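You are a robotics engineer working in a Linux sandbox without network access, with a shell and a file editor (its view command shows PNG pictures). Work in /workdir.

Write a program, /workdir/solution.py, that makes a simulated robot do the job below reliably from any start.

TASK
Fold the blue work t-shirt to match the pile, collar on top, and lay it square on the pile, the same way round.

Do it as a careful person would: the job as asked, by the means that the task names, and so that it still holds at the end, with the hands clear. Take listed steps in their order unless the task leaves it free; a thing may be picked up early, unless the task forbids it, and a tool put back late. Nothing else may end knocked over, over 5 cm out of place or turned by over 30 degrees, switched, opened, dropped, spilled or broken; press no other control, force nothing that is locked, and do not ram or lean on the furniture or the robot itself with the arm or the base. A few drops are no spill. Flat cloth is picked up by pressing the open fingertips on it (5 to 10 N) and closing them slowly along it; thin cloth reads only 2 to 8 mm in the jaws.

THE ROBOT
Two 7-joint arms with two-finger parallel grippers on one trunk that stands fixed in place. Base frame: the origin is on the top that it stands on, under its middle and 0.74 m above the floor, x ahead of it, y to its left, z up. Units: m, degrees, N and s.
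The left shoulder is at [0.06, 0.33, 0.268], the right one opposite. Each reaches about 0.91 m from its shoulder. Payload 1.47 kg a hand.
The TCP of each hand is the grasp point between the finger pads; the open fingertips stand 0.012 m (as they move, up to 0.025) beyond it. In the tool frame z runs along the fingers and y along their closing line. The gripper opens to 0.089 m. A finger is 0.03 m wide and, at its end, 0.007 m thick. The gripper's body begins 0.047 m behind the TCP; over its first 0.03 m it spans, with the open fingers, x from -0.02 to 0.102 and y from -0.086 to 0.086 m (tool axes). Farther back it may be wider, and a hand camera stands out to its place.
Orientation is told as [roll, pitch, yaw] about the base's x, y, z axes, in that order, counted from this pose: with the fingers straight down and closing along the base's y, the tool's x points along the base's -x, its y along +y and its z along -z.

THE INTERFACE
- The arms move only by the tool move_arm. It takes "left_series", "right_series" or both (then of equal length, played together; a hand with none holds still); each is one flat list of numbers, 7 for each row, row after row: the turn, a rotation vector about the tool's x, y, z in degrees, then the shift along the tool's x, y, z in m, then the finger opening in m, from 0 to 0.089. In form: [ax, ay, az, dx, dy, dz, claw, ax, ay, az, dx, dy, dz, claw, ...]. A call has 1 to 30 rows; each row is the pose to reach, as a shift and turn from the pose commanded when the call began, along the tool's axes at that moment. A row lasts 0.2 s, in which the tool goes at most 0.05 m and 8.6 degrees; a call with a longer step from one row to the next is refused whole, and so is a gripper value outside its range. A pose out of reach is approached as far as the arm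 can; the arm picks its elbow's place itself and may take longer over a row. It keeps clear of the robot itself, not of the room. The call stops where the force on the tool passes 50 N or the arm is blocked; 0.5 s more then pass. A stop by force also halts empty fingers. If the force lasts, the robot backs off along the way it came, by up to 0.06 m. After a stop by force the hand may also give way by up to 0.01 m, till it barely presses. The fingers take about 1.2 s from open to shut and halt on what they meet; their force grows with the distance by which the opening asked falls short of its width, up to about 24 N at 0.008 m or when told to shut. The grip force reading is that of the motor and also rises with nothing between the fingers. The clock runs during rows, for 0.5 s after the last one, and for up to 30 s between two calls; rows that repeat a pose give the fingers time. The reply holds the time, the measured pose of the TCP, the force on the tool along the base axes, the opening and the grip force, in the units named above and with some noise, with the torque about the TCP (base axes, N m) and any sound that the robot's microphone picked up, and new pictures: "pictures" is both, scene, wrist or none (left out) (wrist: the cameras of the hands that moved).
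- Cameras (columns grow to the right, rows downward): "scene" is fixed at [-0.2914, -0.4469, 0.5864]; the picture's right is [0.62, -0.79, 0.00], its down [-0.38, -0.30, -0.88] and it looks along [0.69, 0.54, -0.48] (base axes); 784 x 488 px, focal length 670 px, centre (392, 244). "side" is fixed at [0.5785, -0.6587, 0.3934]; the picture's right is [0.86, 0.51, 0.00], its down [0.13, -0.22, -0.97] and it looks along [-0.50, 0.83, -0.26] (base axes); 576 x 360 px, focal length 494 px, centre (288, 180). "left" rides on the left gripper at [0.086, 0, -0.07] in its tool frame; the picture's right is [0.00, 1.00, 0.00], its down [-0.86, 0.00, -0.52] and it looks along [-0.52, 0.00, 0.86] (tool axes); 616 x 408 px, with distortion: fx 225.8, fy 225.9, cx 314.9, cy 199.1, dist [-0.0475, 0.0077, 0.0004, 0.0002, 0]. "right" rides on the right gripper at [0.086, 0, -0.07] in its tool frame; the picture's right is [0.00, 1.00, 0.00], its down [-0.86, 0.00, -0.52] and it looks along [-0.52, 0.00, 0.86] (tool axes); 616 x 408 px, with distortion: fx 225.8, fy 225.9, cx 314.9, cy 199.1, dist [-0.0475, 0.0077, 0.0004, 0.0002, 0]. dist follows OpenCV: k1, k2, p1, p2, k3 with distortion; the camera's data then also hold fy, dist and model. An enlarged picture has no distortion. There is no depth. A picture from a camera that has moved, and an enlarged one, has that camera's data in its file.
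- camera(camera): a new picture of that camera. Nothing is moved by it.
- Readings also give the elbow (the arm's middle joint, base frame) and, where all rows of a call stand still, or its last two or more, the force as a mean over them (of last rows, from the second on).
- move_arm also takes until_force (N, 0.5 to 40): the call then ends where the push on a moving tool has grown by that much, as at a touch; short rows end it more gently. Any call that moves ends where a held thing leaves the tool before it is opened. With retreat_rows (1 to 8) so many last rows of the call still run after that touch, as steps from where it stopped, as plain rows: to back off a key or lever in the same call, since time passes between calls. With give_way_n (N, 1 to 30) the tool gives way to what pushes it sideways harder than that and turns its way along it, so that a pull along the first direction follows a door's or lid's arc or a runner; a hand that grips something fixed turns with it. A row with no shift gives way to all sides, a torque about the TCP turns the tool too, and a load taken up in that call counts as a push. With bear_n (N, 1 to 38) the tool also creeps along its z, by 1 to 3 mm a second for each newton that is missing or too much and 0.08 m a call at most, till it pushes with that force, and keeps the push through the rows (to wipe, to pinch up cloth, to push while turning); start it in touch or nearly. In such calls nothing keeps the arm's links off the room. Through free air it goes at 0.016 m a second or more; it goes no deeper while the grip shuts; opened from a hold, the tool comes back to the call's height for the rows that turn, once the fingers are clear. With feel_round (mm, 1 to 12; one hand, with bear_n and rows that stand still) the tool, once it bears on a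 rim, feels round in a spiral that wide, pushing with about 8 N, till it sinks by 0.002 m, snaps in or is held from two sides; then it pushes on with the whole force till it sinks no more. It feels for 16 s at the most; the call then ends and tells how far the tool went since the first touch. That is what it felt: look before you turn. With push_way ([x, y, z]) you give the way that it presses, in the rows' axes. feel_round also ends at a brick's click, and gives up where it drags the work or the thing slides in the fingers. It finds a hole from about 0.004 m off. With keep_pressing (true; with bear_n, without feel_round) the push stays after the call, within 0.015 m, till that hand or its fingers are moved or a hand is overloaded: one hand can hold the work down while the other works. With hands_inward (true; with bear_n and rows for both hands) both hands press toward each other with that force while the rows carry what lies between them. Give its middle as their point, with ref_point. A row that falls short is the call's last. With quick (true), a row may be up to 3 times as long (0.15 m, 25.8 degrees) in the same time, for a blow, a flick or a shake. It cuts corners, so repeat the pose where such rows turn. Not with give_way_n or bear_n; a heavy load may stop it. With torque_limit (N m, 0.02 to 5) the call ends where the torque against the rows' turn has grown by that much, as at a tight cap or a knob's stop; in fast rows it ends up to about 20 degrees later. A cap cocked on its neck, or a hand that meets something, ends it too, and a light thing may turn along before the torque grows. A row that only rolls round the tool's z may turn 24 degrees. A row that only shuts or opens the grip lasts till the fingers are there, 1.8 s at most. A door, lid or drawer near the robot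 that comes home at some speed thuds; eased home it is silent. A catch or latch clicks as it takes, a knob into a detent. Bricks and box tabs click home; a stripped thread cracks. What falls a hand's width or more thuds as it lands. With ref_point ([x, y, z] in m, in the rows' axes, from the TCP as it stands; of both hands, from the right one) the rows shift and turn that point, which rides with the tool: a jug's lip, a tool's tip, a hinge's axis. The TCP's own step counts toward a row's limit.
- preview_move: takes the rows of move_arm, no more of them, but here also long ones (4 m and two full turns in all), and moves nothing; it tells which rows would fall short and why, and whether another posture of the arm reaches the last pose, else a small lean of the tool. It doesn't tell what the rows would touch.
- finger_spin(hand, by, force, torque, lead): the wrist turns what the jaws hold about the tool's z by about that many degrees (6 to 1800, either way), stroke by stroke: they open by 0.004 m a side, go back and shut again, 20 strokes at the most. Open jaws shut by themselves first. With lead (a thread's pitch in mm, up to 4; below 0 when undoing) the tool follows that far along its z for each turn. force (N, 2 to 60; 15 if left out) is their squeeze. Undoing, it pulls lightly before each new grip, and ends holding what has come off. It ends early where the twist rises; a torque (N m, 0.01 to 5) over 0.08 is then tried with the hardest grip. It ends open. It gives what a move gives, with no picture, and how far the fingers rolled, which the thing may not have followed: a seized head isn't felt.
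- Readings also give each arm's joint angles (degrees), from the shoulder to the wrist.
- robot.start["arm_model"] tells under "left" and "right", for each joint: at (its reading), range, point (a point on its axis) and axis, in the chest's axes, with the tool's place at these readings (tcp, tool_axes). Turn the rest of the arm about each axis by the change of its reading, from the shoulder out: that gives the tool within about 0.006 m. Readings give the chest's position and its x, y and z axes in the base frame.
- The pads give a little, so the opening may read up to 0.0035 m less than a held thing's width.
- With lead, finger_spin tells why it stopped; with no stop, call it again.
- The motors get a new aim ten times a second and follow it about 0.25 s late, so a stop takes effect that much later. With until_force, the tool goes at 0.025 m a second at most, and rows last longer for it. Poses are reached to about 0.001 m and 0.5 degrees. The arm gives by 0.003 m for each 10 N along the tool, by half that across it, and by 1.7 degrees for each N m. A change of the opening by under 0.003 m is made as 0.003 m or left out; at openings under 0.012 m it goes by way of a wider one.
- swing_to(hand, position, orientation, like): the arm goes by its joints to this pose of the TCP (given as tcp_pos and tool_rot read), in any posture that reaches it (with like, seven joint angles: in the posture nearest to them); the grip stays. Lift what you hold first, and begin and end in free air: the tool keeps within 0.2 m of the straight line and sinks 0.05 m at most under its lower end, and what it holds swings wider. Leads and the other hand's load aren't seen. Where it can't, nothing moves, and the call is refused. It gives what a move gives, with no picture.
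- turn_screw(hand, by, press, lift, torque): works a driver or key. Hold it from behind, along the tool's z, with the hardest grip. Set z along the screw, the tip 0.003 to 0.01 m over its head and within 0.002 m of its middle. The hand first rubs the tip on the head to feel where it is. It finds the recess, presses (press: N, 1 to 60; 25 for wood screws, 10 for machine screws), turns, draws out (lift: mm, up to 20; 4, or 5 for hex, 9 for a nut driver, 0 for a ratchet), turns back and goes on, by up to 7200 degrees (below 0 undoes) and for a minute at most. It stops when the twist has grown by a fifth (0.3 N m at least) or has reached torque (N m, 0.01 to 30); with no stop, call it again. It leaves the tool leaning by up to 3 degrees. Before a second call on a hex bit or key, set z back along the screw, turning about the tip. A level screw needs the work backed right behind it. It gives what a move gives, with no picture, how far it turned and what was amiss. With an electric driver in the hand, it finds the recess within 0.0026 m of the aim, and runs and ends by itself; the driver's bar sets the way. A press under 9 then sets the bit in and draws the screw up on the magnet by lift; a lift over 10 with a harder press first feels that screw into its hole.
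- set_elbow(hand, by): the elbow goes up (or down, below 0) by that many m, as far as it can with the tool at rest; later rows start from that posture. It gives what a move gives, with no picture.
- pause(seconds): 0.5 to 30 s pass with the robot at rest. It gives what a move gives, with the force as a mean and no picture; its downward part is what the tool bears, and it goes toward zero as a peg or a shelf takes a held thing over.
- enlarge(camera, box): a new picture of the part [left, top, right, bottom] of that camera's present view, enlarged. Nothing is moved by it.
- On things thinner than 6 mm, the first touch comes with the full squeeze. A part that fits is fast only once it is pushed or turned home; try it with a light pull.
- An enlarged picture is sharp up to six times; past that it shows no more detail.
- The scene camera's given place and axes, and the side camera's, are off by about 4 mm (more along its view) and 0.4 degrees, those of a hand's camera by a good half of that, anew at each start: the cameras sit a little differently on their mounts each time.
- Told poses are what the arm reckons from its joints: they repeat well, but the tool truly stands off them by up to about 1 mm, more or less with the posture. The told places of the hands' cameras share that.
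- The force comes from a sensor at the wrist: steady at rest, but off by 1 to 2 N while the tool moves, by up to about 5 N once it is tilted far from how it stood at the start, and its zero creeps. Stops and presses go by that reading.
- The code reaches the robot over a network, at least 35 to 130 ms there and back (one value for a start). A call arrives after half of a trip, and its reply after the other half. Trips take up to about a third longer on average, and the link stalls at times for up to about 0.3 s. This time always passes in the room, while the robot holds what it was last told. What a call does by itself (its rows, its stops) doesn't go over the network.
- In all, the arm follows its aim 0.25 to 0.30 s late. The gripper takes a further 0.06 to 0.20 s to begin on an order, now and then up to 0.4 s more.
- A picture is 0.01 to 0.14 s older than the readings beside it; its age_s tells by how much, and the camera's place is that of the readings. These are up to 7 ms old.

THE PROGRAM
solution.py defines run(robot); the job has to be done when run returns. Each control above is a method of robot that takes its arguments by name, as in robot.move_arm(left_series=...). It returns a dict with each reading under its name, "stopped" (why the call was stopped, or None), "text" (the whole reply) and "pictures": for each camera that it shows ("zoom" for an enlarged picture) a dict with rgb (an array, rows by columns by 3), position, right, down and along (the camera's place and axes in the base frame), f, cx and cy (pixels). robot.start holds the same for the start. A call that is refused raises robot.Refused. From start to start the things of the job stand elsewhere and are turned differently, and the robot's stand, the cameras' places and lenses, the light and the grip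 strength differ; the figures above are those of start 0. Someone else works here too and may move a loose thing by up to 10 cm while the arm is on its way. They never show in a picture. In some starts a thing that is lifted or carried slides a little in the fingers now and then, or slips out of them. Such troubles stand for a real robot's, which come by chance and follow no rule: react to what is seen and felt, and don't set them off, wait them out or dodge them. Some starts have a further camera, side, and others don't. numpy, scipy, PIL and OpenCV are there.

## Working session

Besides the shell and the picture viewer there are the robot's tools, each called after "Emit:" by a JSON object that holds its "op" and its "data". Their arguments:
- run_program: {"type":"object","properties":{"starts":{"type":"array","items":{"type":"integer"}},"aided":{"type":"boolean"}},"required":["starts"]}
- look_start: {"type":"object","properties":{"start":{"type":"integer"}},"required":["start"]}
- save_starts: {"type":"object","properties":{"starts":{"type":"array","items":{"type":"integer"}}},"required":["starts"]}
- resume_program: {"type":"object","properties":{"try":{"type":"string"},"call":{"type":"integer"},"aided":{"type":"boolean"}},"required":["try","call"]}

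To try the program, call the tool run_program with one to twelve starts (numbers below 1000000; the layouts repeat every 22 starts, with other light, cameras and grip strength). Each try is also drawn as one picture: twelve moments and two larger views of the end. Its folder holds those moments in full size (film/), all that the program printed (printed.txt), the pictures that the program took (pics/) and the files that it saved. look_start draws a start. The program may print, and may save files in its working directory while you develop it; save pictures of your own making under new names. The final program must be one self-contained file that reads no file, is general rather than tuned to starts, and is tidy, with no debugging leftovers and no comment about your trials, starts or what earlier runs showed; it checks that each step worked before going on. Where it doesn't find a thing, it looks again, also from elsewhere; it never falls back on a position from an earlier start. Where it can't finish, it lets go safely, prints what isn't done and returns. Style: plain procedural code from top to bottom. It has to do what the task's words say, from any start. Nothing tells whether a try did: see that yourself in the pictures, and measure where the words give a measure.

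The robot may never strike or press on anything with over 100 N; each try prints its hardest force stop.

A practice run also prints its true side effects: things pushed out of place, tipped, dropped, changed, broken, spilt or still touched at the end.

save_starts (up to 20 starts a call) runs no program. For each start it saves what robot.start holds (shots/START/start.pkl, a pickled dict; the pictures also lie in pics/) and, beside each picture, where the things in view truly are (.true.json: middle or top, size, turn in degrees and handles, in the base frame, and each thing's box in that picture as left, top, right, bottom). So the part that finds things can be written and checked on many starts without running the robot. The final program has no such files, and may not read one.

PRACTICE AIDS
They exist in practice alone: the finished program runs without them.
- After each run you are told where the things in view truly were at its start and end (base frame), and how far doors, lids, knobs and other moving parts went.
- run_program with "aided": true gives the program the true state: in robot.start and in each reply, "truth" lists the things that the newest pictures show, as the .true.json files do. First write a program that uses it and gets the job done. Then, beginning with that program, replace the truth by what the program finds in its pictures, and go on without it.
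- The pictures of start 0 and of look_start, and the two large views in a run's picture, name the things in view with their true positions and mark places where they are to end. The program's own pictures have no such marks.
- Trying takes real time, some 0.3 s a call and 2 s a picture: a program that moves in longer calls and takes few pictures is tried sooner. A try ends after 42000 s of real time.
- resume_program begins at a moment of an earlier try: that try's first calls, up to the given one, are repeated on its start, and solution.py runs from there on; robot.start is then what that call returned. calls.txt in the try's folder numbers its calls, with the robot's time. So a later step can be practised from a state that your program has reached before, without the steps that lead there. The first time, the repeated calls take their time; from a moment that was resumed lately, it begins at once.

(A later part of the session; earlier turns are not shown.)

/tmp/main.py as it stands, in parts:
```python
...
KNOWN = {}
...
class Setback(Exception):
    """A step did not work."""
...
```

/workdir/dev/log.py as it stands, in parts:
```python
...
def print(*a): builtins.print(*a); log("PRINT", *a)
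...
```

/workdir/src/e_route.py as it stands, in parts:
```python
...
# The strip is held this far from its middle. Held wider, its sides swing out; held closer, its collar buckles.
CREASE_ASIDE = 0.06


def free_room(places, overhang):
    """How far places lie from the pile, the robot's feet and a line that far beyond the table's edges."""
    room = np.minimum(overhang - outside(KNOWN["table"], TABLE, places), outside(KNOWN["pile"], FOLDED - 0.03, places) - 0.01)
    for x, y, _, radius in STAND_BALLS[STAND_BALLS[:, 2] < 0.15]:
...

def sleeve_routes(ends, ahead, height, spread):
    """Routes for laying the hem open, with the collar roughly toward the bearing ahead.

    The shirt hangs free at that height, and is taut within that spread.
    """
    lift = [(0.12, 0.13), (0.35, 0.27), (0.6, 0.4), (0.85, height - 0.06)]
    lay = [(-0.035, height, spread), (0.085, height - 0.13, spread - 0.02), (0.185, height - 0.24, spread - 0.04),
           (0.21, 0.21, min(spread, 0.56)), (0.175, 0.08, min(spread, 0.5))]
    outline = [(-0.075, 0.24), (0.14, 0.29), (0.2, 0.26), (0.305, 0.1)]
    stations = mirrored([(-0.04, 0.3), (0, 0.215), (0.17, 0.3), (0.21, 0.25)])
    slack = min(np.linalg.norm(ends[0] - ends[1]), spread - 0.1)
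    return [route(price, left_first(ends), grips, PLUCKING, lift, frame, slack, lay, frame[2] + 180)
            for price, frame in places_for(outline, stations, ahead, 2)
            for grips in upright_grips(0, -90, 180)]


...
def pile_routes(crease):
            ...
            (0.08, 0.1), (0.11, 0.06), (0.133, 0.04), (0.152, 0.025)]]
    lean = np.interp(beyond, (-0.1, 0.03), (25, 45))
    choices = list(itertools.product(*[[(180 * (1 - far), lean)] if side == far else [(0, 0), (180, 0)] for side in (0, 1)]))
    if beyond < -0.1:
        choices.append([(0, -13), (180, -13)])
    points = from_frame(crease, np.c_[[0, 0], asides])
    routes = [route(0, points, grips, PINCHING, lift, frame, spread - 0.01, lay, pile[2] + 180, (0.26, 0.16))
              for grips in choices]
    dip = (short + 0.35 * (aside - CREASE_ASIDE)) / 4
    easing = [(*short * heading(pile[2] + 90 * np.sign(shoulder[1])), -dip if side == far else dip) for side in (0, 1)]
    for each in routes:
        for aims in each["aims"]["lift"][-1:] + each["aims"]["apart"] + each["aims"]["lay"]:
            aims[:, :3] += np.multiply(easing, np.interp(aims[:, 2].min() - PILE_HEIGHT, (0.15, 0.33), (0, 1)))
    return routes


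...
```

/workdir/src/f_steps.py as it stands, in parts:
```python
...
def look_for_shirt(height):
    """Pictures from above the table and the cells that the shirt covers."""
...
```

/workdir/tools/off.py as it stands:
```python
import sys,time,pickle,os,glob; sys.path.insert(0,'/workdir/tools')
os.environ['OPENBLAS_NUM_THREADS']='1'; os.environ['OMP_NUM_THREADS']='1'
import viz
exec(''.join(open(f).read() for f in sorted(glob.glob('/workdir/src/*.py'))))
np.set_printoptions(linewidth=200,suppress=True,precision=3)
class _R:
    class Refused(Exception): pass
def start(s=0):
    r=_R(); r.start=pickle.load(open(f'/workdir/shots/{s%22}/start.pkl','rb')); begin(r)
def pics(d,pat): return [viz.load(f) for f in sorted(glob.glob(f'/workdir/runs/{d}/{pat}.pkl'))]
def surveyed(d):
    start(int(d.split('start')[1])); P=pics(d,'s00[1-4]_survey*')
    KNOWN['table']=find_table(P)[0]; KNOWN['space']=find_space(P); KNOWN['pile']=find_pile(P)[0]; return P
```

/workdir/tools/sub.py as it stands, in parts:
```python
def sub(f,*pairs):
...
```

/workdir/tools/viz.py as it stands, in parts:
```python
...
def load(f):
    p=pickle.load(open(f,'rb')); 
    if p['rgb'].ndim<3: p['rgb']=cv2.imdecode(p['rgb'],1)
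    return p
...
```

```bash
cd /workdir && cat src/f_steps.py; cat tools/build.sh; cat dev/x_redo.py
```

```text
# ---------------------------------------------------------------- looking round

# The lean and the outward turn of the resting hands for one look after another.
LOOKS = ((5, 0), (30, 0), (20, 45))


def overview(look):
    withdraw()
    swing(posture_for(rest_aims(*look)))
    return hand_pictures()


def look_for_shirt(height):
    """Pictures from above the table and the cells that the shirt covers."""
    pictures = []
    for look in LOOKS:
        pictures += overview(look)
        cloth = find_shirt(pictures, height)
        if cloth is not None:
            return pictures, cloth
    raise Setback("the shirt is not to be seen on the table", survey)


def view_of_pile():
    """A picture from straight above the pile."""
    side, aims = pile_side(), rest_aims()
    way = KNOWN["pile"][:2] - KNOWN["shoulders"][side]
    reach = max(np.linalg.norm(way) - 0.06, 0.315)
    aims[side] = aim((*KNOWN["shoulders"][side] + reach * heading(bearing(way)), 0.49), bearing(way), EXACT, min(90 * reach - 22, 18))
    set_out(posture_for(aims))
    return hand_pictures([side])


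def measure_pile():
    """Take the pile's place and turn anew, from the print on its top shirt."""
    pictures = view_of_pile()
    KNOWN["space"] = np.maximum(KNOWN["space"], find_space(pictures))
    top = ndimage.binary_fill_holes(blue_map(pictures, GRID, PILE_HEIGHT) > BLUE)
    lettering = find_print(pictures, (depth_in(top) > 0.03) & (outside(KNOWN["pile"], FOLDED, GRID) < 0.04), PILE_HEIGHT)
    if lettering is None:
        raise Setback("the pile is not where it was", survey)
    KNOWN["pile"] = moved(lettering, (LETTERING_BEHIND, 0))


# ---------------------------------------------------------------- the parts of a handling

def approach(plans, cloth):
    """Hover over the cloth for the best plan that the robot finds in reach; gives that plan."""
    for plan in plans:
        if plan["clash"] < 3:
            set_out(plan["run"][0])
            if shortfall(plan["run"][1:]) < 0.003:
                break
    else:
        raise Setback("the arms do not reach")
    for side, picture in enumerate(hand_pictures()):
        near = np.linalg.norm(GRID - plan["aims"]["down"][-1][side, :2], axis=-1) < 0.08
        tint = blueness(picture, GRID[near], 0.008)
        if np.where(cloth[near], tint < WOOD, tint > BLUE).sum() > 0.25 * np.isfinite(tint).sum():
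            raise Setback("the shirt has been moved")
    return plan


def take(plan, opening, least):
    """Pinch the cloth and lift it; the jaws must read that width at least, which tells how many layers they have."""
    KNOWN.update(jaws=opening, plan=plan)
    follow(plan["down"], 0.02)
    pinch(opening)
    check_grip(least)
    for postures in plan["lift"][:1], plan["lift"][1:]:
        follow(postures)
        check_grip(0.0015)


def draw_taut(plan):
    """Part the hands till the cloth pulls, and fit the rest of the plan to that spread."""
    slack, wide = (np.subtract(*plan["aims"][leg][-1][:, :3]) for leg in ("lift", "apart"))
    across, reserve = wide / np.linalg.norm(wide), np.linalg.norm(wide - slack)
    rows = np.zeros((2, 16, 7))
    for side, sign in enumerate((0.5, -0.5)):
        rows[side, :, 3:6] = np.linspace(0, sign * reserve * across @ pose_now(side)[1], 17)[1:]
    call("move_arm", left_series=rows[0].ravel().tolist(), right_series=rows[1].ravel().tolist(), until_force=3)
    check_grip(0.001)
    left, right = (held_point(place + FINGERTIP * axes[:, 2], axes) for place, axes in map(pose_now, (0, 1)))
    spread = (left - right) @ across - reserve / 7
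    aims = np.concatenate([plan["aims"][leg] for leg in ("apart", "apart", "lay", "away")])
    excess = np.maximum((aims[:, 0, :3] - aims[:, 1, :3]) @ across - spread, 0)
    aims[:, :, :3] -= excess[:, None, None] * [across / 2, -across / 2]
    guess = np.concatenate([[readings("joint angles")] * 2, plan["lay"], plan["away"]])
    run = solve(aims, guess, 15, np.arange(len(aims))[:, None] > 0)[1]
    plan.update(lay=run[2:-1], away=run[-1:])


def allow_for_roll(plan):
    """Fingers that point the way they go wind some cloth round their tips, so they must go less far."""
    aims, way = np.array(plan["aims"]["lay"]), heading(plan["hem"])
    for side in (0, 1):
        fingers = arm_chain(side, plan["lay"][:, side])[3][:, :2, 2]
        aims[:, side, :2] -= 0.03 * np.outer(np.maximum(fingers @ way, 0), way)
    plan["aims"]["lay"] = aims


def lay_down(plan, pace=0.04):
    follow(plan["lay"][:3], pace)
    follow(plan["lay"][3:], pace)
    check_grip(0.001)
    set_jaws([0.035])
    KNOWN.update(plan=None, hem=plan["hem"], spread_out=True)
    follow(plan["away"])


def stand_back():
    """Take the cloth back to where it was pinched and let go of it."""
    plan, KNOWN["plan"] = KNOWN["plan"], None
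    if plan is None:
        return
    run = np.concatenate([plan["lift"], plan["lay"]])
    if tips_now()[:, 2].min() > 0.04:
        reached = np.linalg.norm(tips_of(run) - tips_now(), axis=-1).sum(1).argmin()
        for posture in *run[:reached][::-1], plan["down"].mean(0):
            follow(posture[None])
    set_jaws([0.035])
    follow(plan["hover"])


# ---------------------------------------------------------------- the steps

def survey():
    """Find the table and the pile."""
    swing(posture_for(rest_aims()))
    pictures = hand_pictures()
    for look in LOOKS[1:]:
        pictures += overview(look)
        table, contrast = find_table(pictures)
        pile, filled = find_pile(pictures)
        if contrast > 0.1 and filled > 0.82:
            break
    else:
        raise Setback("the table or the pile is not to be seen")
    KNOWN.update(table=table, pile=pile, hem=0 if abs(pile[2]) > 90 else 180, spread_out=False, back_up=False)
    KNOWN["space"] = find_space(pictures)
    measure_pile()


def open_hem():
    """Hang the shirt from its sleeves and lay it down with its hem open."""
    _, cloth = look_for_shirt(0.012)
    ahead = 180 if (abs(KNOWN["hem"]) < 90) != KNOWN["back_up"] else 0
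    if KNOWN["spread_out"]:
        routes = sleeve_routes(just_inside(cloth, corners_toward(cloth, KNOWN["hem"] + 180)), ahead, 0.65, 0.56)
    else:
        routes = sleeve_routes(just_inside(cloth, far_ends(cloth)), ahead, 0.56, 0.65)
    plan = approach(ranked(routes, 30), cloth)
    take(plan, 0.045, 0.0015)
    draw_taut(plan)
    lay_down(plan)
    KNOWN["back_up"] = False


def lay_flat():
    """Hang the shirt from its hem and lay it down flat."""
    _, cloth = look_for_shirt(0.004)
    corners = corners_toward(cloth, KNOWN["hem"])
    if not 0.2 < np.linalg.norm(corners[0] - corners[1]) < SHIRT_WIDTH + 0.04:
        raise Setback("the hem's corners are not to be seen", open_hem)
    hem = wrapped(bearing(corners[0] - corners[1]) - 90)
    points = corners - (0.04 + 0.006 * min(KNOWN["retries"], 2)) * heading(hem + np.array([45, -45]))
    plan = approach(ranked(hem_routes(points, 0 if abs(hem) < 90 else 180), 15), cloth)
    take(plan, 0.05, 0.0025)
    draw_taut(plan)
    lay_down(plan)


def fold_line(pictures, cloth, waist, sign):
    """The ends of the left (1) or the right (-1) side fold, and the doubt whether that shoulder lies flat: not above 1."""
    neck, misfit = find_shoulder(cloth, waist[2], sign)
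    shoulder = edge_along(cloth, from_frame(neck, (-0.1, 0.94 * sign * FOLD_ASIDE)), neck[2]) - SHOULDER_INSET * heading(neck[2])
    hem = edge_along(cloth, from_frame(waist, (0, sign * FOLD_ASIDE)), waist[2] + 180) + HEM_INSET * heading(waist[2])
    return np.array([shoulder, hem]), max(misfit / 0.004, creases(pictures, cloth, shoulder) / 0.016)


def fold_sides():
    """Fold both sides of the shirt under it."""
    pictures, cloth = look_for_shirt(0.004)
    corners = corners_toward(cloth, KNOWN["hem"])
    collar = bearing(corners[0] - corners[1]) + 90
    sides = np.array([edge_along(cloth, corners.mean(0) + HEM_INSET * heading(collar), collar + turn) for turn in (90, -90)])
    if abs(np.linalg.norm(sides[0] - sides[1]) - SHIRT_WIDTH) > 0.06:
        raise Setback("the hem does not lie open", open_hem)
    lines, doubts = zip(*[fold_line(pictures, cloth, (*sides.mean(0), collar), sign) for sign in (1, -1)])
    plans = ranked(strip_routes(lines, doubts), 30)
    if plans[0]["doubt"] > 1 + 0.3 * KNOWN["retries"] or plans[0]["clash"] > 1:
        raise Setback("no shoulder lies flat and in reach", open_hem)
    plan = approach(plans, cloth)
    take(plan, 0.06, 0.0025)
    draw_taut(plan)
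    lay_down(plan)


def lay_on_pile():
    """Halve the shirt and lay it on the pile."""
    measure_pile()
    pictures, cloth = look_for_shirt(0.008)
    lettering = find_print(pictures, depth_in(cloth) > 0.02, 0.012)
    if lettering is None:
        KNOWN["back_up"] = np.ptp(GRID[cloth] @ heading(KNOWN["hem"])) > SHIRT_LENGTH - 0.08
        raise Setback("the print is not on top", lay_flat)
    sides = np.array([[edge_along(cloth, from_frame(lettering, (ahead, 0)), lettering[2] + turn) for turn in (90, -90)]
                      for ahead in np.linspace(-0.3, 0.14, 12)])
    if np.abs(np.linalg.norm(sides[:, 0] - sides[:, 1], axis=1) - 2 * FOLD_ASIDE).max() > 0.05:
        raise Setback("the sides are not folded evenly", lay_flat)
    slope, aside = np.polyfit(*to_frame(lettering, sides.mean(1)).T, 1)
    crease = moved(moved(lettering, (0, aside), np.degrees(slope)), (-0.108, 0))
    plan = approach(ranked(pile_routes(crease), 60), cloth)
    take(plan, 0.07, 0.0025)
    allow_for_roll(plan)
    draw_taut(plan)
    lay_down(plan, 0.02)


def flaw_on_pile():
    """What is amiss with the shirt on the pile, if anything."""
    pile, pictures = KNOWN["pile"], view_of_pile()
    withdraw()
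    lettering = find_print(pictures, outside(pile, FOLDED, GRID) < -0.02, PILE_HEIGHT + 0.03)
    if lettering is None:
        return "its print is not on top"
    patches = ndimage.label(ndimage.binary_opening(blue_map(pictures, GRID, PILE_HEIGHT + 0.01) > BLUE, iterations=2))[0]
    stack = GRID[patches == np.median(patches[outside(pile, FOLDED, GRID) < 0])]
    overhang = outside(pile, FOLDED + 0.01, stack).max()
    shift = np.abs(to_frame(pile, from_frame(lettering, (LETTERING_BEHIND, 0)))).max()
    turn = abs(wrapped(lettering[2] - pile[2]))
    if overhang > 0.025 or shift > 0.03 or turn > 10:
        return f"it hangs over by {overhang:.3f} m, and its print is {shift:.3f} m and {turn:.0f} degrees off"
    return None


def check_pile():
    """Check that the folded shirt lies square on the pile."""
    flaw = flaw_on_pile()
    if flaw:
        print(f"Not done: the shirt does not lie square on the pile; {flaw}.")


def begin(robot):
    chest = np.array(robot.start["chest position"])
    arms = [{name: np.array(value, float) for name, value in robot.start["arm_model"][hand].items()} for hand in HANDS]
    KNOWN.update(robot=robot, reply=robot.start, chest=chest, arms=arms, jaws=WIDE_OPEN, plan=None,
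                 shoulders=np.array([(chest + arm["point"][0])[:2] for arm in arms]),
                 space=np.ones(GRID.shape[:2]), pile=np.array([9.0, 9.0, 0.0]))
    for side, mirror in enumerate((1, -1)):
        upright = arm_chain(side, np.zeros((1, 7)))[1][0, RIDES_ON]
        arms[side]["balls"] = np.einsum("bji,bj->bi", upright, ARM_BALLS[:, 1:4] * [1, mirror, 1])


def run(robot):
    begin(robot)
    steps = [survey, open_hem, lay_flat, fold_sides, lay_on_pile, check_pile]
    done, setbacks = 0, []
    while done < len(steps) and len(setbacks) < 7:
        try:
            stand_back()
            KNOWN["retries"] = setbacks.count(done)
            steps[done]()
            done += 1
        except (Setback, robot.Refused) as setback:
            print(f"Setback in {steps[done].__name__}: {setback.args[0]}")
            setbacks.append(done)
            done = min([done] + [steps.index(step) for step in setback.args[1:] if step in steps])
    if done < len(steps):
        stand_back()
        withdraw()
        print("Not done:", *[step.__doc__ for step in steps[done:]])
cd /workdir; cat src/*.py > /tmp/main.py
if [ "$1" = final ]; then cp /tmp/main.py solution.py; else cat /tmp/main.py dev/log.py $@ > solution.py; fi
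python3 -m pyflakes solution.py 2>/dev/null; python3 -c "import solution" && wc -l /tmp/main.py; rm -rf __pycache__

_fold = fold_sides
def fold_sides():
    if np.linalg.norm(KNOWN["pile"][:2] - (.528, -.394)) < .02:
        if KNOWN["retries"] == 0: look_for_shirt(.004); raise Setback("forced", open_hem)
        pictures, cloth = look_for_shirt(.004)
        for sign in (1, -1): fold_line(pictures, cloth, (*GRID[cloth].mean(0), KNOWN["hem"] + 180), sign)
        raise SystemError("test ends")
    _fold()
```

```bash
cd /workdir && cat dev/log.py; cat tools/packs.py; cat tools/p4.py; cat tools/logs.sh; cat tools/sub.py; ls; ls runs | tail -20
```

```text
# ================= development wrapper
import builtins, pickle, time, traceback
DEV = {"n": 0, "calls": 0, "step": ""}
np.set_printoptions(linewidth=200, suppress=True, precision=3)

def log(*a):
    with open("log.txt", "a") as f:
        builtins.print("[%d %.0f]" % (DEV["calls"], KNOWN["reply"]["time"]), *a, file=f)

def keep(p, name, truth=None):
    DEV["n"] += 1
    q = dict(p); q["truth"] = truth; q["rgb"] = cv2.imencode(".png", p["rgb"])[1]
    q["known"] = {k: KNOWN.get(k) for k in ("table", "pile")}
    pickle.dump(q, open("s%03d_%s_%s.pkl" % (DEV["n"], DEV["step"], name), "wb"))

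_call = call
def call(control, **a):
    try:
        r = _call(control, **a)
    except Exception as e:
        DEV["calls"] += 1
        log("REFUSED", control, a.get("hand"), np.round(a.get("like", 0)), str(e)[:300]); raise
    DEV["calls"] += 1
    if r.get("stopped"): log("  stop", r["stopped"][:60]) if "until_force" in a else log("STOPPED", control, r["stopped"], *readings("joint angles").round())
    for k in r:
        if "reach" in k or "short" in k: log("  !!", control, k, str(r[k])[:400])
        if "sound" in k and r[k]: log("  sound", r[k])
    if control in ("camera", "enlarge"):
        for k, p in r["pictures"].items():
            keep(p, DEV.get("tag", "") + k + ("T" if p["position"][2] > 0.53 and k in HANDS and KNOWN["jaws"] > .08 else ""), r.get("truth"))
    return r

def snap(tag):
    DEV["tag"] = tag + "_"
    for c in DEV["cams"]: call("camera", camera=c)
    DEV["tag"] = ""

def wrap(name, before=None, after=None):
    f = globals()[name]
    def g(*a, **k):
        if before: before(*a, **k)
        t = time.process_time(); r = f(*a, **k); DEV["dt"] = time.process_time() - t
        if after: after(r, *a, **k)
        return r
    g.__name__ = name; g.__doc__ = f.__doc__
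    globals()[name] = g

def _tips(): return np.array([p + FINGERTIP * R[:, 2] for p, R in map(pose_now, (0, 1))])

def _followed(r, postures, *a, **k):
    if not len(postures): return
    want = np.array([arm_chain(i, postures[-1:, i])[2][0] for i in (0, 1)])
    log(" at", *_tips(), "err", np.linalg.norm(_tips() - want, axis=1), "dq", np.abs(readings("joint angles") - postures[-1]).max(1).round(), "w", readings("gripper_width") * 1000, "F", np.linalg.norm(readings("ft_force"), axis=1).round())
    if KNOWN["jaws"] < 0.01 and 0.21 < _tips()[0, 2] < 0.36: snap("z%02d" % (100 * _tips()[0, 2]))
wrap("follow", after=_followed)
wrap("pinch", after=lambda r, *a, **k: log(" pinched", *_tips(), readings("gripper_width") * 1000))
wrap("ranked", after=lambda r, routes, tries, keep=4: keep > 2 and log(" plans", len(routes), "%.1fs" % DEV["dt"], [round(p['cost']) for p in r], "price %.0f" % r[0]['price'], r[0]['hem'], r[0]['aims'].get('away',[np.zeros((2,3))])[0][:,:2].ravel()))
for _n in ("find_table", "find_pile", "find_print", "just_inside", "corners_toward", "find_shoulder", "creases", "shortfall"):
    wrap(_n, after=lambda r, *a, _n=_n, **k: log(" ", _n, str(r).replace("\n", "")))

def zoom(cam, centre, size, tag):
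    p = _call("camera", camera=cam)["pictures"][cam]; DEV["calls"] += 1
    r = np.array(centre) - p["position"]; d = r @ p["along"]
    x, y = r @ p["right"] / d, r @ p["down"] / d; k = p.get("dist", [0, 0]); q = x * x + y * y; s = 1 + q * (k[0] + q * k[1])
    u, v, h = p["cx"] + p["f"] * x * s, p["cy"] + p["f"] * y * s, p["f"] * size / d; H, W = p["rgb"].shape[:2]
    box = [int(max(u - h, 0)), int(max(v - h, 0)), int(min(u + h, W)), int(min(v + h, H))]
    if d > 0 and box[2] - box[0] > 30 and box[3] - box[1] > 30:
        DEV["tag"] = tag + cam + "_"; call("enlarge", camera=cam, box=box); DEV["tag"] = ""

def _packed(r, *a):
    if DEV["step"] == "check_pile":
        for cam in list(HANDS) + DEV["cams"]: zoom(cam, [*KNOWN["pile"][:2], .07], .27, "pack")
wrap("view_of_pile", after=_packed)
wrap("way_up", after=lambda r, *a, **k: crowding(as_followed(r), 0.4) > 0.3 and log("  way crowded", round(crowding(as_followed(r), 0.4), 1), round(crowding(as_followed(r), 0), 1)))
def _lean(): return np.array([np.degrees(np.arccos(-pose_now(i)[1][2, 2])) for i in (0, 1)]).round()
def _spread(): return np.linalg.norm(np.subtract(*[held_point(p + FINGERTIP * R[:, 2], R) for p, R in map(pose_now, (0, 1))]))
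def _taut(r, plan):
    log(" taut %.3f -> %.3f" % (DEV["slack"], _spread()), "lean", _lean(), "w", readings("gripper_width") * 1000, "dF", np.linalg.norm(readings("ft_force") - DEV["F"], axis=1).round(1)); snap("z%02d" % (100 * _tips()[0, 2]))
wrap("draw_taut", lambda p: DEV.update(slack=_spread(), F=readings("ft_force")), _taut)

def _enter(n):
    def f(*a, **k):
        DEV["step"] = n
        log("==", n, a, "wall %d" % (time.time() - DEV["t0"]))
        pickle.dump(({k: v for k, v in KNOWN.items() if k not in ("robot", "reply", "space", "plan")}, np.float16(KNOWN["space"]), a), open("known_%d.pk" % DEV["calls"], "wb"))
    return f
for _n in [n for n in ("survey", "open_hem", "lay_flat", "fold_sides", "lay_on_pile", "check_pile", "recover") if n in globals()]:
    wrap(_n, _enter(_n), lambda r, *a, _n=_n, **k: log("   ->", _n, r))

def print(*a): builtins.print(*a); log("PRINT", *a)
_run = run
def run(robot):
    DEV["t0"] = time.time()
    DEV["cams"] = [c for c in ("scene", "side") if c in robot.start["pictures"]] or ["scene"]
    KNOWN["reply"] = robot.start
    try:
        globals().get("experiment", _run)(robot)
    except Exception:
        log(traceback.format_exc())
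    log("END wall %d" % (time.time() - DEV["t0"]))
# per run: pile before / pack after in the pile's frame, then oblique zooms
exec(open('/workdir/tools/off.py').read())
ims=[]; S=int(sys.argv[2]) if len(sys.argv)>2 else 380; N=int(sys.argv[3]) if len(sys.argv)>3 else 4
def raw(p,U,h):
    r=np.concatenate([U,np.full(U.shape[:-1]+(1,),h)],-1)-p['position']; d=r@p['along']
    return cv2.remap(p['rgb'],np.float32(p['cx']+p['f']*(r@p['right'])/d-.5),np.float32(p['cy']+p.get('fy',p['f'])*(r@p['down'])/d-.5),cv2.INTER_AREA)
for d in sorted(sum([glob.glob('runs/'+p) for p in sys.argv[1].split(',')],[])):
    fs=sorted(glob.glob(d+'/s*pack*zoom.pkl')); groups=[]
    for f in fs:
        n=int(os.path.basename(f)[1:4])
        if not groups or n>last+1: groups.append([])
        groups[-1].append(f); last=n
    if len(sys.argv)>4: groups=groups[-int(sys.argv[4]):]
    for g in groups:
        P=[viz.load(f) for f in g]; pile=P[0]['known']['pile']; P.sort(key=lambda p:np.linalg.norm(p['position'][:2]-pile[:2]))
        res=.46/S; L=np.stack(np.meshgrid(*[np.arange(S)*-res+.23]*2,indexing='ij'),-1)
        im=np.uint8(255*(raw(P[0],from_frame(pile,L),.072)/255)**.75).copy(); px=lambda q:np.int32((.23-np.array(q))/res)[::-1]
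        cv2.rectangle(im,px((.18,.14)),px((-.18,-.14)),(255,0,0),1)
        for t in P[0]['truth'] or []:
            if t['name'].startswith('blue'):
                for k,Q in enumerate(t['own_corners']+[t['neck']]): q=px(to_frame(pile,Q)); cv2.circle(im,q,2,(255,0,0),-1); cv2.putText(im,'0123N'[k],q+[3,0],0,.4,(255,0,0),1)
        row=[viz.label(im,d.split('/')[1].replace('_start',' ')+' '+os.path.basename(g[0])[:4])]
        for p in P[1:N]: s=S/max(p['rgb'].shape[:2]); row.append(np.uint8(255*(cv2.resize(p['rgb'],None,fx=s,fy=s,interpolation=cv2.INTER_AREA)/255)**.75))
        ims+=row+[np.zeros((1,1,3),np.uint8)]*(N-len(row))
viz.tile(ims,N*(4//N),'view/a.jpg')
# truth of neck and hem corners in the pile's frame through P4
exec(open('/workdir/tools/off.py').read())
for d in sorted(sum([glob.glob('runs/'+a) for a in sys.argv[1].split(',')],[])):
    fs=[f for f in sorted(glob.glob(d+'/s*.pkl')) if 'lay_on_pile' in f or 'square' in f or 'check' in f]
    if not fs: continue
    P=[pickle.load(open(f,'rb')) for f in fs]
    piles=[t for p in P for t in p['truth'] or [] if t['name'].startswith('folded')]
    if not piles: continue
    t=max(piles,key=lambda t:t['centre'][2]); F=np.array([*t['centre'][:2],t['yaw']+90]); K=P[-1]['known']['pile']
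    print(d,'pile',F,'measured off',to_frame(F,K),round(wrapped(K[2]-F[2]),1)); last=None
    for f,p in zip(fs,P):
        for t in p['truth'] or []:
            if t['name'].startswith('blue') and ('_z' in f or 'square' in f or 'check' in f):
                g=lambda q:np.round(np.r_[to_frame(F,np.array(q)),q[2]]*1000).astype(int)
                row=np.array([g(t['neck']),g(t['centre']),*map(g,t['own_corners'][:2])])
                if last is None or np.abs(row-last).max()>4: print('  ',f.split('/')[-1][5:-4].replace('lay_on_pile_','')[:14].ljust(14),'N',row[0],'C',row[1],'hem',row[2],row[3])
                last=row; T=t
    if last is not None: print('   corners',*[g(q)[:2] for q in T['corners']],'top',T['top_z'])
for d in /workdir/runs/$1; do echo "=== $(basename $d)"; grep -v "^ \|^$\|every row is\|shortfall 0.0$\|Traceback\|find_table\|find_pile\|-> .* None" $d/log.txt | sed 's/np.float64//g; s/np.int64//g; s/array//g; s/  */ /g; s/\b0\././g' | grep -Ev "${2:-NOTHING}" | cut -c1-230; done
def sub(f,*pairs):
    f=f if '/' in f else 'src/'+f
    s=open(f).read()
    for a,b in zip(pairs[::2],pairs[1::2]):
        if isinstance(a,tuple): i=s.index(a[0]); j=s.index(a[1],i) if a[1] else len(s); s=s[:i]+b+s[j:]
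        else:
            assert a in s,(f,a); s=s.replace(a,b)
    open(f,'w').write(s)
dev
pics
runs
shots
solution.py
src
start0
tools
view
025_start61
026_start33
027_start40
027_start47
027_start49
027_start54
027_start59
027_start68
028_start57
028_start66
028_start71
028_start81
028_start83
028_start90
029_start103
029_start105
029_start51
029_start82
029_start88
029_start93
```

```bash
cd /workdir; cat tools/tops.py; cat tools/strips.py
```

```text
# one row per run: blended top views at each look
exec(open('/workdir/tools/off.py').read())
rows=[]; res=float(sys.argv[2]) if len(sys.argv)>2 else .003; pat=sys.argv[3] if len(sys.argv)>3 else ''
for d in sorted(sum([glob.glob('runs/'+p) for p in sys.argv[1].split(',')],[])):
    fs=[f for f in sorted(glob.glob(d+'/s*T.pkl')) if 'survey' not in f and re.search(pat,f)]; ims=[]
    for f,g in zip(fs,fs[1:]):
        if 'leftT' in f and 'rightT' in g:
            P=[viz.load(f),viz.load(g)]; KNOWN.update(P[0]['known'])
            c=find_shirt(P,.006); c=np.array([.3,0]) if c is None else (GRID[c].min(0)+GRID[c].max(0))/2
            U=np.stack(np.meshgrid(np.arange(.38,-.38,-res),np.arange(.45,-.45,-res),indexing='ij'),-1)+c
            im=np.dstack([blend(P,[seen_at(p,p['rgb'][...,k]*1.,U,.006) for p in P],U) for k in range(3)])
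            im=np.uint8(np.clip(255*(im/255)**.8,0,255)).copy()
            for t in P[0]['truth'] or P[1]['truth'] or []:
                if t['name'].startswith('blue'):
                    for k,Q in enumerate(t['own_corners']+[t['neck']]):
                        q=np.int32((c+[.38,.45]-Q[:2])/res)[::-1]; cv2.circle(im,q,2,(255,0,0),-1); cv2.putText(im,'0123N'[k],q+[3,0],0,.4,(255,0,0),1)
            ims.append(viz.label(im,d.split('start')[1]+' '+os.path.basename(f)[1:-10]))
    rows.append(ims)
n=int(sys.argv[4]) if len(sys.argv)>4 else 0
if n: viz.tile(sum(rows,[]),n,'view/b.jpg')
else:
    n=max(map(len,rows)); viz.tile(sum([r+[np.zeros((1,1,3),np.uint8)]*(n-len(r)) for r in rows],[]),n,'view/b.jpg')
# strips in the lettering's frame: half widths, pinches; picture in view/b.jpg
exec(open('/workdir/tools/off.py').read())
ims=[]; A=np.array([-.39,-.33,-.22,-.112,0,.1,.16]); print('stations',A)
for d in sorted(sum([glob.glob('runs/'+a) for a in sys.argv[1].split(',')],[])):
    fs=sorted(glob.glob(d+'/s*lay_on_pile_*T.pkl')); pr=[(f,g) for f,g in zip(fs,fs[1:]) if 'leftT' in f and 'rightT' in g]
    if not pr: continue
    P=list(map(viz.load,pr[0])); KNOWN.update(P[0]['known']); c=find_shirt(P,.008); F=find_print(P,depth_in(c)>.02,.012)
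    if F is None: continue
    L=open(d+'/log.txt').read(); num=lambda s:np.array(re.findall(r'-?\d+\.?\d*',s),float)
    m=re.search(r'== lay_on_pile.*?pinched([^\n]*)',L,re.S); v=num(m.group(1)) if m else np.zeros(8); pin=to_frame(F,v[:6].reshape(2,3))
    h=num((['0 '*6]+re.findall(r'  at ([^\n]*?) err',L[:L.index('== lay_on_pile')]))[-1]).reshape(2,3); held=np.sign(to_frame(F,h)[:,1].mean())
    for sg in (1,-1):
        e=[sg*to_frame(F,edge_along(c,from_frame(F,(a,0)),F[2]+90*sg))[1] for a in A]; k=np.argmax(sg*pin[:,1])
        print(d[5:].replace('start','') if sg>0 else ' '*6,'held' if sg==held else 'laid',np.int32(np.round(np.array(e)*1000)),'pinch %3d w %.1f'%(1000*sg*pin[k,1],v[6+k]),'THIN' if 0<v[6+k]<5.2 else '')
    res=.002; U=from_frame(F,np.stack(np.meshgrid(np.arange(.29,-.47,-res),np.arange(.2,-.2,-res),indexing='ij'),-1))
    im=np.dstack([blend(P,[seen_at(p,p['rgb'][...,k]*1.,U,.008) for p in P],U) for k in range(3)]); im=np.uint8(np.clip(255*(im/255)**.8,0,255)).copy()
    px=lambda q:np.int32((np.array([.29,.2])-q)/res)[::-1]
    for t in P[0]['truth'] or P[1]['truth'] or []:
        if t['name'].startswith('blue'):
            for k,Q in enumerate(t['own_corners']+[t['neck']]): q=px(to_frame(F,Q)); cv2.circle(im,q,2,(255,0,0),-1); cv2.putText(im,'0123N'[k],q+[3,0],0,.4,(255,0,0),1)
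    for q,w in zip(pin,v[6:]): cv2.circle(im,px(q),4,(255,255,0) if w<5.2 else (0,255,0),1)
    for q in to_frame(F,h): cv2.drawMarker(im,px(q),(255,255,255),0,7)
    ims.append(viz.label(im,d[5:].replace('_start',' ')))
viz.tile(ims,8,'view/b.jpg')
```

```bash
cd /workdir && python3 - <<'E'
exec(open('tools/sub.py').read())
sub('e_route.py',
 "dip = (short + 0.35 * (aside - CREASE_ASIDE)) / 4","dip = (short + aside - CREASE_ASIDE) / 4",
 ('def sleeve_routes(','    outline = [(-0.075'),
'''def sleeve_routes(ends, ahead, lay):
    """Routes for laying the hem open along that way, with the collar roughly toward the bearing ahead."""
    _, height, spread = lay[0]
    lift = [(0.12, 0.13), (0.35, 0.27), (0.6, 0.4), (0.85, height - 0.06)]
''',
"CREASE_ASIDE = 0.06\n",
'''CREASE_ASIDE = 0.06

# The ways that lay the hem open, as (ahead, height, widest spread), by where the shirt is held.
FROM_SLEEVES = [(-0.035, 0.56, 0.65), (0.085, 0.43, 0.63), (0.185, 0.32, 0.61), (0.21, 0.21, 0.56), (0.175, 0.08, 0.5)]
FROM_SHOULDERS = [(-0.045, 0.62, 0.56), (0.0, 0.5, 0.56), (0.19, 0.3, 0.53), (0.24, 0.2, 0.52), (0.24, 0.08, 0.5)]
''')
sub('f_steps.py',"ahead, 0.65, 0.56)","ahead, FROM_SHOULDERS)","ahead, 0.56, 0.65)","ahead, FROM_SLEEVES)")
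open('dev/x_redo.py','w').write('''

_fold = fold_sides
def fold_sides():
    if np.linalg.norm(KNOWN["pile"][:2] - (.641, -.33)) < .02 and KNOWN["retries"] == 0:
        look_for_shirt(.004); raise Setback("forced", open_hem)
    _fold()
''')
E
grep -h "find_pile" runs/02*/log.txt | head -0; for s in 1 2 3 4 6 9 12 18 19 21 11 5; do python3 - <<E
import json,glob
f=glob.glob('shots/$s/**/*.true.json',recursive=True)
for g in f:
    T=json.load(open(g)); T=T if isinstance(T,list) else T.get('things',T)
    P=[t for t in T if t['name'].startswith('folded')]
    if P: print($s,P[0]['centre']); break
E
done
bash tools/build.sh dev/x_redo.py; timeout 550 python3 tools/fake.py 3 2>&1 | tail -20
```

```text
1 [0.596, -0.427, 0.049]
2 [0.225, 0.575, 0.049]
3 [0.362, -0.247, 0.049]
4 [0.37, -0.26, 0.049]
9 [0.641, -0.33, 0.049]
12 [0.559, -0.438, 0.049]
19 [0.563, -0.407, 0.049]
21 [0.54, -0.445, 0.049]
11 [0.582, -0.392, 0.049]
5 [0.547, -0.457, 0.049]
1113 /tmp/main.py
```

```bash
cd /workdir && cat tools/fake.py | head -60
```

```text
# kinematic stand-in for the robot: checks that the program runs through
import sys,os,pickle; sys.path[:0]=['/workdir','/workdir/tools']
os.environ['OPENBLAS_NUM_THREADS']='1'
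import viz, numpy as np, solution as S
from scipy.spatial.transform import Rotation
s=int(sys.argv[1]); os.makedirs('/tmp/fake',exist_ok=True); os.chdir('/tmp/fake'); os.system('rm -f *')
class R:
    class Refused(Exception): pass
    start=pickle.load(open(f'/workdir/shots/{s}/start.pkl','rb')); r=dict(start)
    def swing_to(o,hand,position,orientation,like):
        o.r.update({hand+'_tcp_pos':position,hand+'_tool_rot':orientation,hand+'_joint angles':like}); return dict(o.r)
    def move_arm(o,**a):
        for i,h in enumerate(S.HANDS):
            if h+'_series' in a:
                rows=np.reshape(a[h+'_series'],(-1,7)); assert len(rows)<=30
                assert np.linalg.norm(np.diff(np.r_[[[0,0,0]],rows[:,3:6]],axis=0),axis=1).max()<.05
                p,A=S.pose_now(i); o.r[h+'_tcp_pos']=p+A@rows[-1,3:6]
                o.r[h+'_tool_rot']=Rotation.from_matrix(A@Rotation.from_rotvec(rows[-1,:3],degrees=True).as_matrix()*[-1,1,-1]).as_euler('xyz',degrees=True)
                q=S.readings('joint angles')[i]
                for row in rows:
                    T=A@Rotation.from_rotvec(row[:3],degrees=True).as_matrix(); P=p+A@row[3:6]+S.FINGERTIP*T[:,2]
                    for _ in range(4):
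                        pl,tu,tip,tool=[x[0] for x in S.arm_chain(i,q[None])]; ax=np.einsum('kij,kj->ki',tu,S.KNOWN['arms'][i]['axis'])
                        J=np.c_[np.cross(ax,tip-pl),ax].T; q=q+np.degrees(J.T@np.linalg.solve(J@J.T+1e-4*np.eye(6),np.r_[P-tip,Rotation.from_matrix(T@tool.T).as_rotvec()]))
                o.r[h+'_joint angles']=q
                o.r[h+'_gripper_width']=max(rows[-1,6],.007)
        return dict(o.r)
    def camera(o,camera,box=None): return {'pictures':{camera:viz.load(f'/workdir/runs/005_start{s}/top_{camera}.pkl') if camera in S.HANDS else o.start['pictures'][camera]}}
    enlarge=camera
    def pause(o,seconds): return dict(o.r)
    def preview_move(o,**a): return {'text':'every row is in reach'}
S.run(R()); print(open('log.txt').read())
```

Emit:
{"op": "run_program", "data": {"starts": [67,112,69,26,72,53]}}

```text
start 67: the program ran to its end; ended at 343 s after 124 calls; force stops 0; side effects: none; picture: runs/030_start67/film.png
truly, at the start (base frame, m): blue work t-shirt middle [0.218, 0.029, 0.022], its own corners (two of the hem, then the upper outer ends) [[0.403, -0.118, 0.002], [0.044, 0.171, 0.002], [-0.056, 0.157, 0.02], [0.461, -0.167, 0.009]], the middle of its top edge [0.208, 0.021, 0.047], 28% lying open; folded work t-shirt middle [0.596, -0.427, 0.049], turned 127.0 degrees; folded work t-shirt middle [0.58, -0.424, 0.029], turned 129.0 degrees; folded work t-shirt middle [0.58, -0.432, 0.009], turned 126.0 degrees
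truly, at the end (base frame, m): blue work t-shirt middle [0.607, -0.412, 0.078], its own corners (two of the hem, then the upper outer ends) [[0.564, -0.521, 0.062], [0.5, -0.471, 0.078], [0.545, -0.463, 0.08], [0.545, -0.496, 0.07]], the middle of its top edge [0.452, -0.499, 0.075], 26% lying open

start 112: the program ran to its end; ended at 343 s after 125 calls; force stops 0; side effects: none; picture: runs/030_start112/film.png
truly, at the start (base frame, m): blue work t-shirt middle [0.234, -0.007, 0.019], its own corners (two of the hem, then the upper outer ends) [[0.213, 0.228, 0.002], [0.253, -0.237, 0.002], [0.309, -0.301, 0.017], [0.197, 0.288, 0.016]], the middle of its top edge [0.345, -0.014, 0.011], 30% lying open; folded work t-shirt middle [0.225, 0.575, 0.049], turned -95.0 degrees; folded work t-shirt middle [0.234, 0.564, 0.029], turned -94.0 degrees
truly, at the end (base frame, m): blue work t-shirt middle [0.21, 0.575, 0.076], its own corners (two of the hem, then the upper outer ends) [[0.325, 0.634, 0.063], [0.327, 0.494, 0.065], [0.311, 0.579, 0.092], [0.28, 0.561, 0.07]], the middle of its top edge [0.4, 0.57, 0.061], 28% lying open

start 69: the program ran to its end; ended at 328 s after 120 calls; force stops 0; side effects: none; picture: runs/030_start69/film.png
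truly, at the start (base frame, m): blue work t-shirt middle [0.293, 0.327, 0.019], its own corners (two of the hem, then the upper outer ends) [[0.279, 0.09, 0.002], [0.301, 0.55, 0.002], [0.243, 0.627, 0.018], [0.28, 0.023, 0.012]], the middle of its top edge [0.209, 0.361, 0.034], 30% lying open; folded work t-shirt middle [0.362, -0.247, 0.049], turned 95.0 degrees; folded work t-shirt middle [0.353, -0.249, 0.029], turned 96.0 degrees; folded work t-shirt middle [0.347, -0.253, 0.009], turned 93.0 degrees
truly, at the end (base frame, m): blue work t-shirt middle [0.38, -0.259, 0.074], its own corners (two of the hem, then the upper outer ends) [[0.24, -0.362, 0.07], [0.232, -0.244, 0.064], [0.301, -0.242, 0.074], [0.285, -0.227, 0.079]], the middle of its top edge [0.197, -0.262, 0.073], 26% lying open

start 26: the program ran to its end; ended at 324 s after 118 calls; force stops 0; side effects: none; picture: runs/030_start26/film.png
truly, at the start (base frame, m): blue work t-shirt middle [0.273, 0.305, 0.019], its own corners (two of the hem, then the upper outer ends) [[0.363, 0.087, 0.002], [0.182, 0.511, 0.002], [0.101, 0.564, 0.023], [0.399, 0.024, 0.018]], the middle of its top edge [0.236, 0.299, 0.039], 29% lying open; folded work t-shirt middle [0.37, -0.26, 0.049], turned 88.0 degrees; folded work t-shirt middle [0.36, -0.254, 0.029], turned 90.0 degrees
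truly, at the end (base frame, m): blue work t-shirt middle [0.38, -0.277, 0.074], its own corners (two of the hem, then the upper outer ends) [[0.23, -0.348, 0.064], [0.239, -0.223, 0.07], [0.305, -0.333, 0.085], [0.297, -0.316, 0.066]], the middle of its top edge [0.196, -0.26, 0.06], 27% lying open

start 72: the program ran to its end; ended at 334 s after 123 calls; force stops 0; side effects: none; picture: runs/030_start72/film.png
truly, at the start (base frame, m): blue work t-shirt middle [0.207, -0.007, 0.019], its own corners (two of the hem, then the upper outer ends) [[0.198, -0.244, 0.002], [0.221, 0.219, 0.001], [0.162, 0.295, 0.017], [0.202, -0.311, 0.015]], the middle of its top edge [0.122, 0.013, 0.03], 30% lying open
truly, at the end (base frame, m): blue work t-shirt middle [0.21, -0.567, 0.073], its own corners (two of the hem, then the upper outer ends) [[0.071, -0.594, 0.07], [0.103, -0.468, 0.065], [0.105, -0.531, 0.065], [0.149, -0.541, 0.08]], the middle of its top edge [0.042, -0.556, 0.061], 28% lying open
Not done: the shirt does not lie square on the pile; it hangs over by 0.027 m, and its print is 0.003 m and 4 degrees off.

start 53: the program ran to its end; ended at 459 s after 169 calls; force stops 0; side effects: none; picture: runs/030_start53/film.png
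truly, at the start (base frame, m): blue work t-shirt middle [0.245, -0.028, 0.02], its own corners (two of the hem, then the upper outer ends) [[0.379, -0.221, 0.002], [0.113, 0.156, 0.002], [0.023, 0.175, 0.022], [0.424, -0.281, 0.011]], the middle of its top edge [0.22, -0.032, 0.048], 29% lying open; folded work t-shirt middle [0.642, -0.33, 0.049], turned 134.0 degrees; folded work t-shirt middle [0.631, -0.332, 0.029], turned 135.0 degrees; folded work t-shirt middle [0.628, -0.339, 0.009], turned 132.0 degrees
truly, at the end (base frame, m): blue work t-shirt middle [0.654, -0.327, 0.073], its own corners (two of the hem, then the upper outer ends) [[0.596, -0.484, 0.075], [0.543, -0.397, 0.069], [0.586, -0.364, 0.069], [0.577, -0.378, 0.085]], the middle of its top edge [0.513, -0.441, 0.061], 28% lying open
Setback in fold_sides: forced
```

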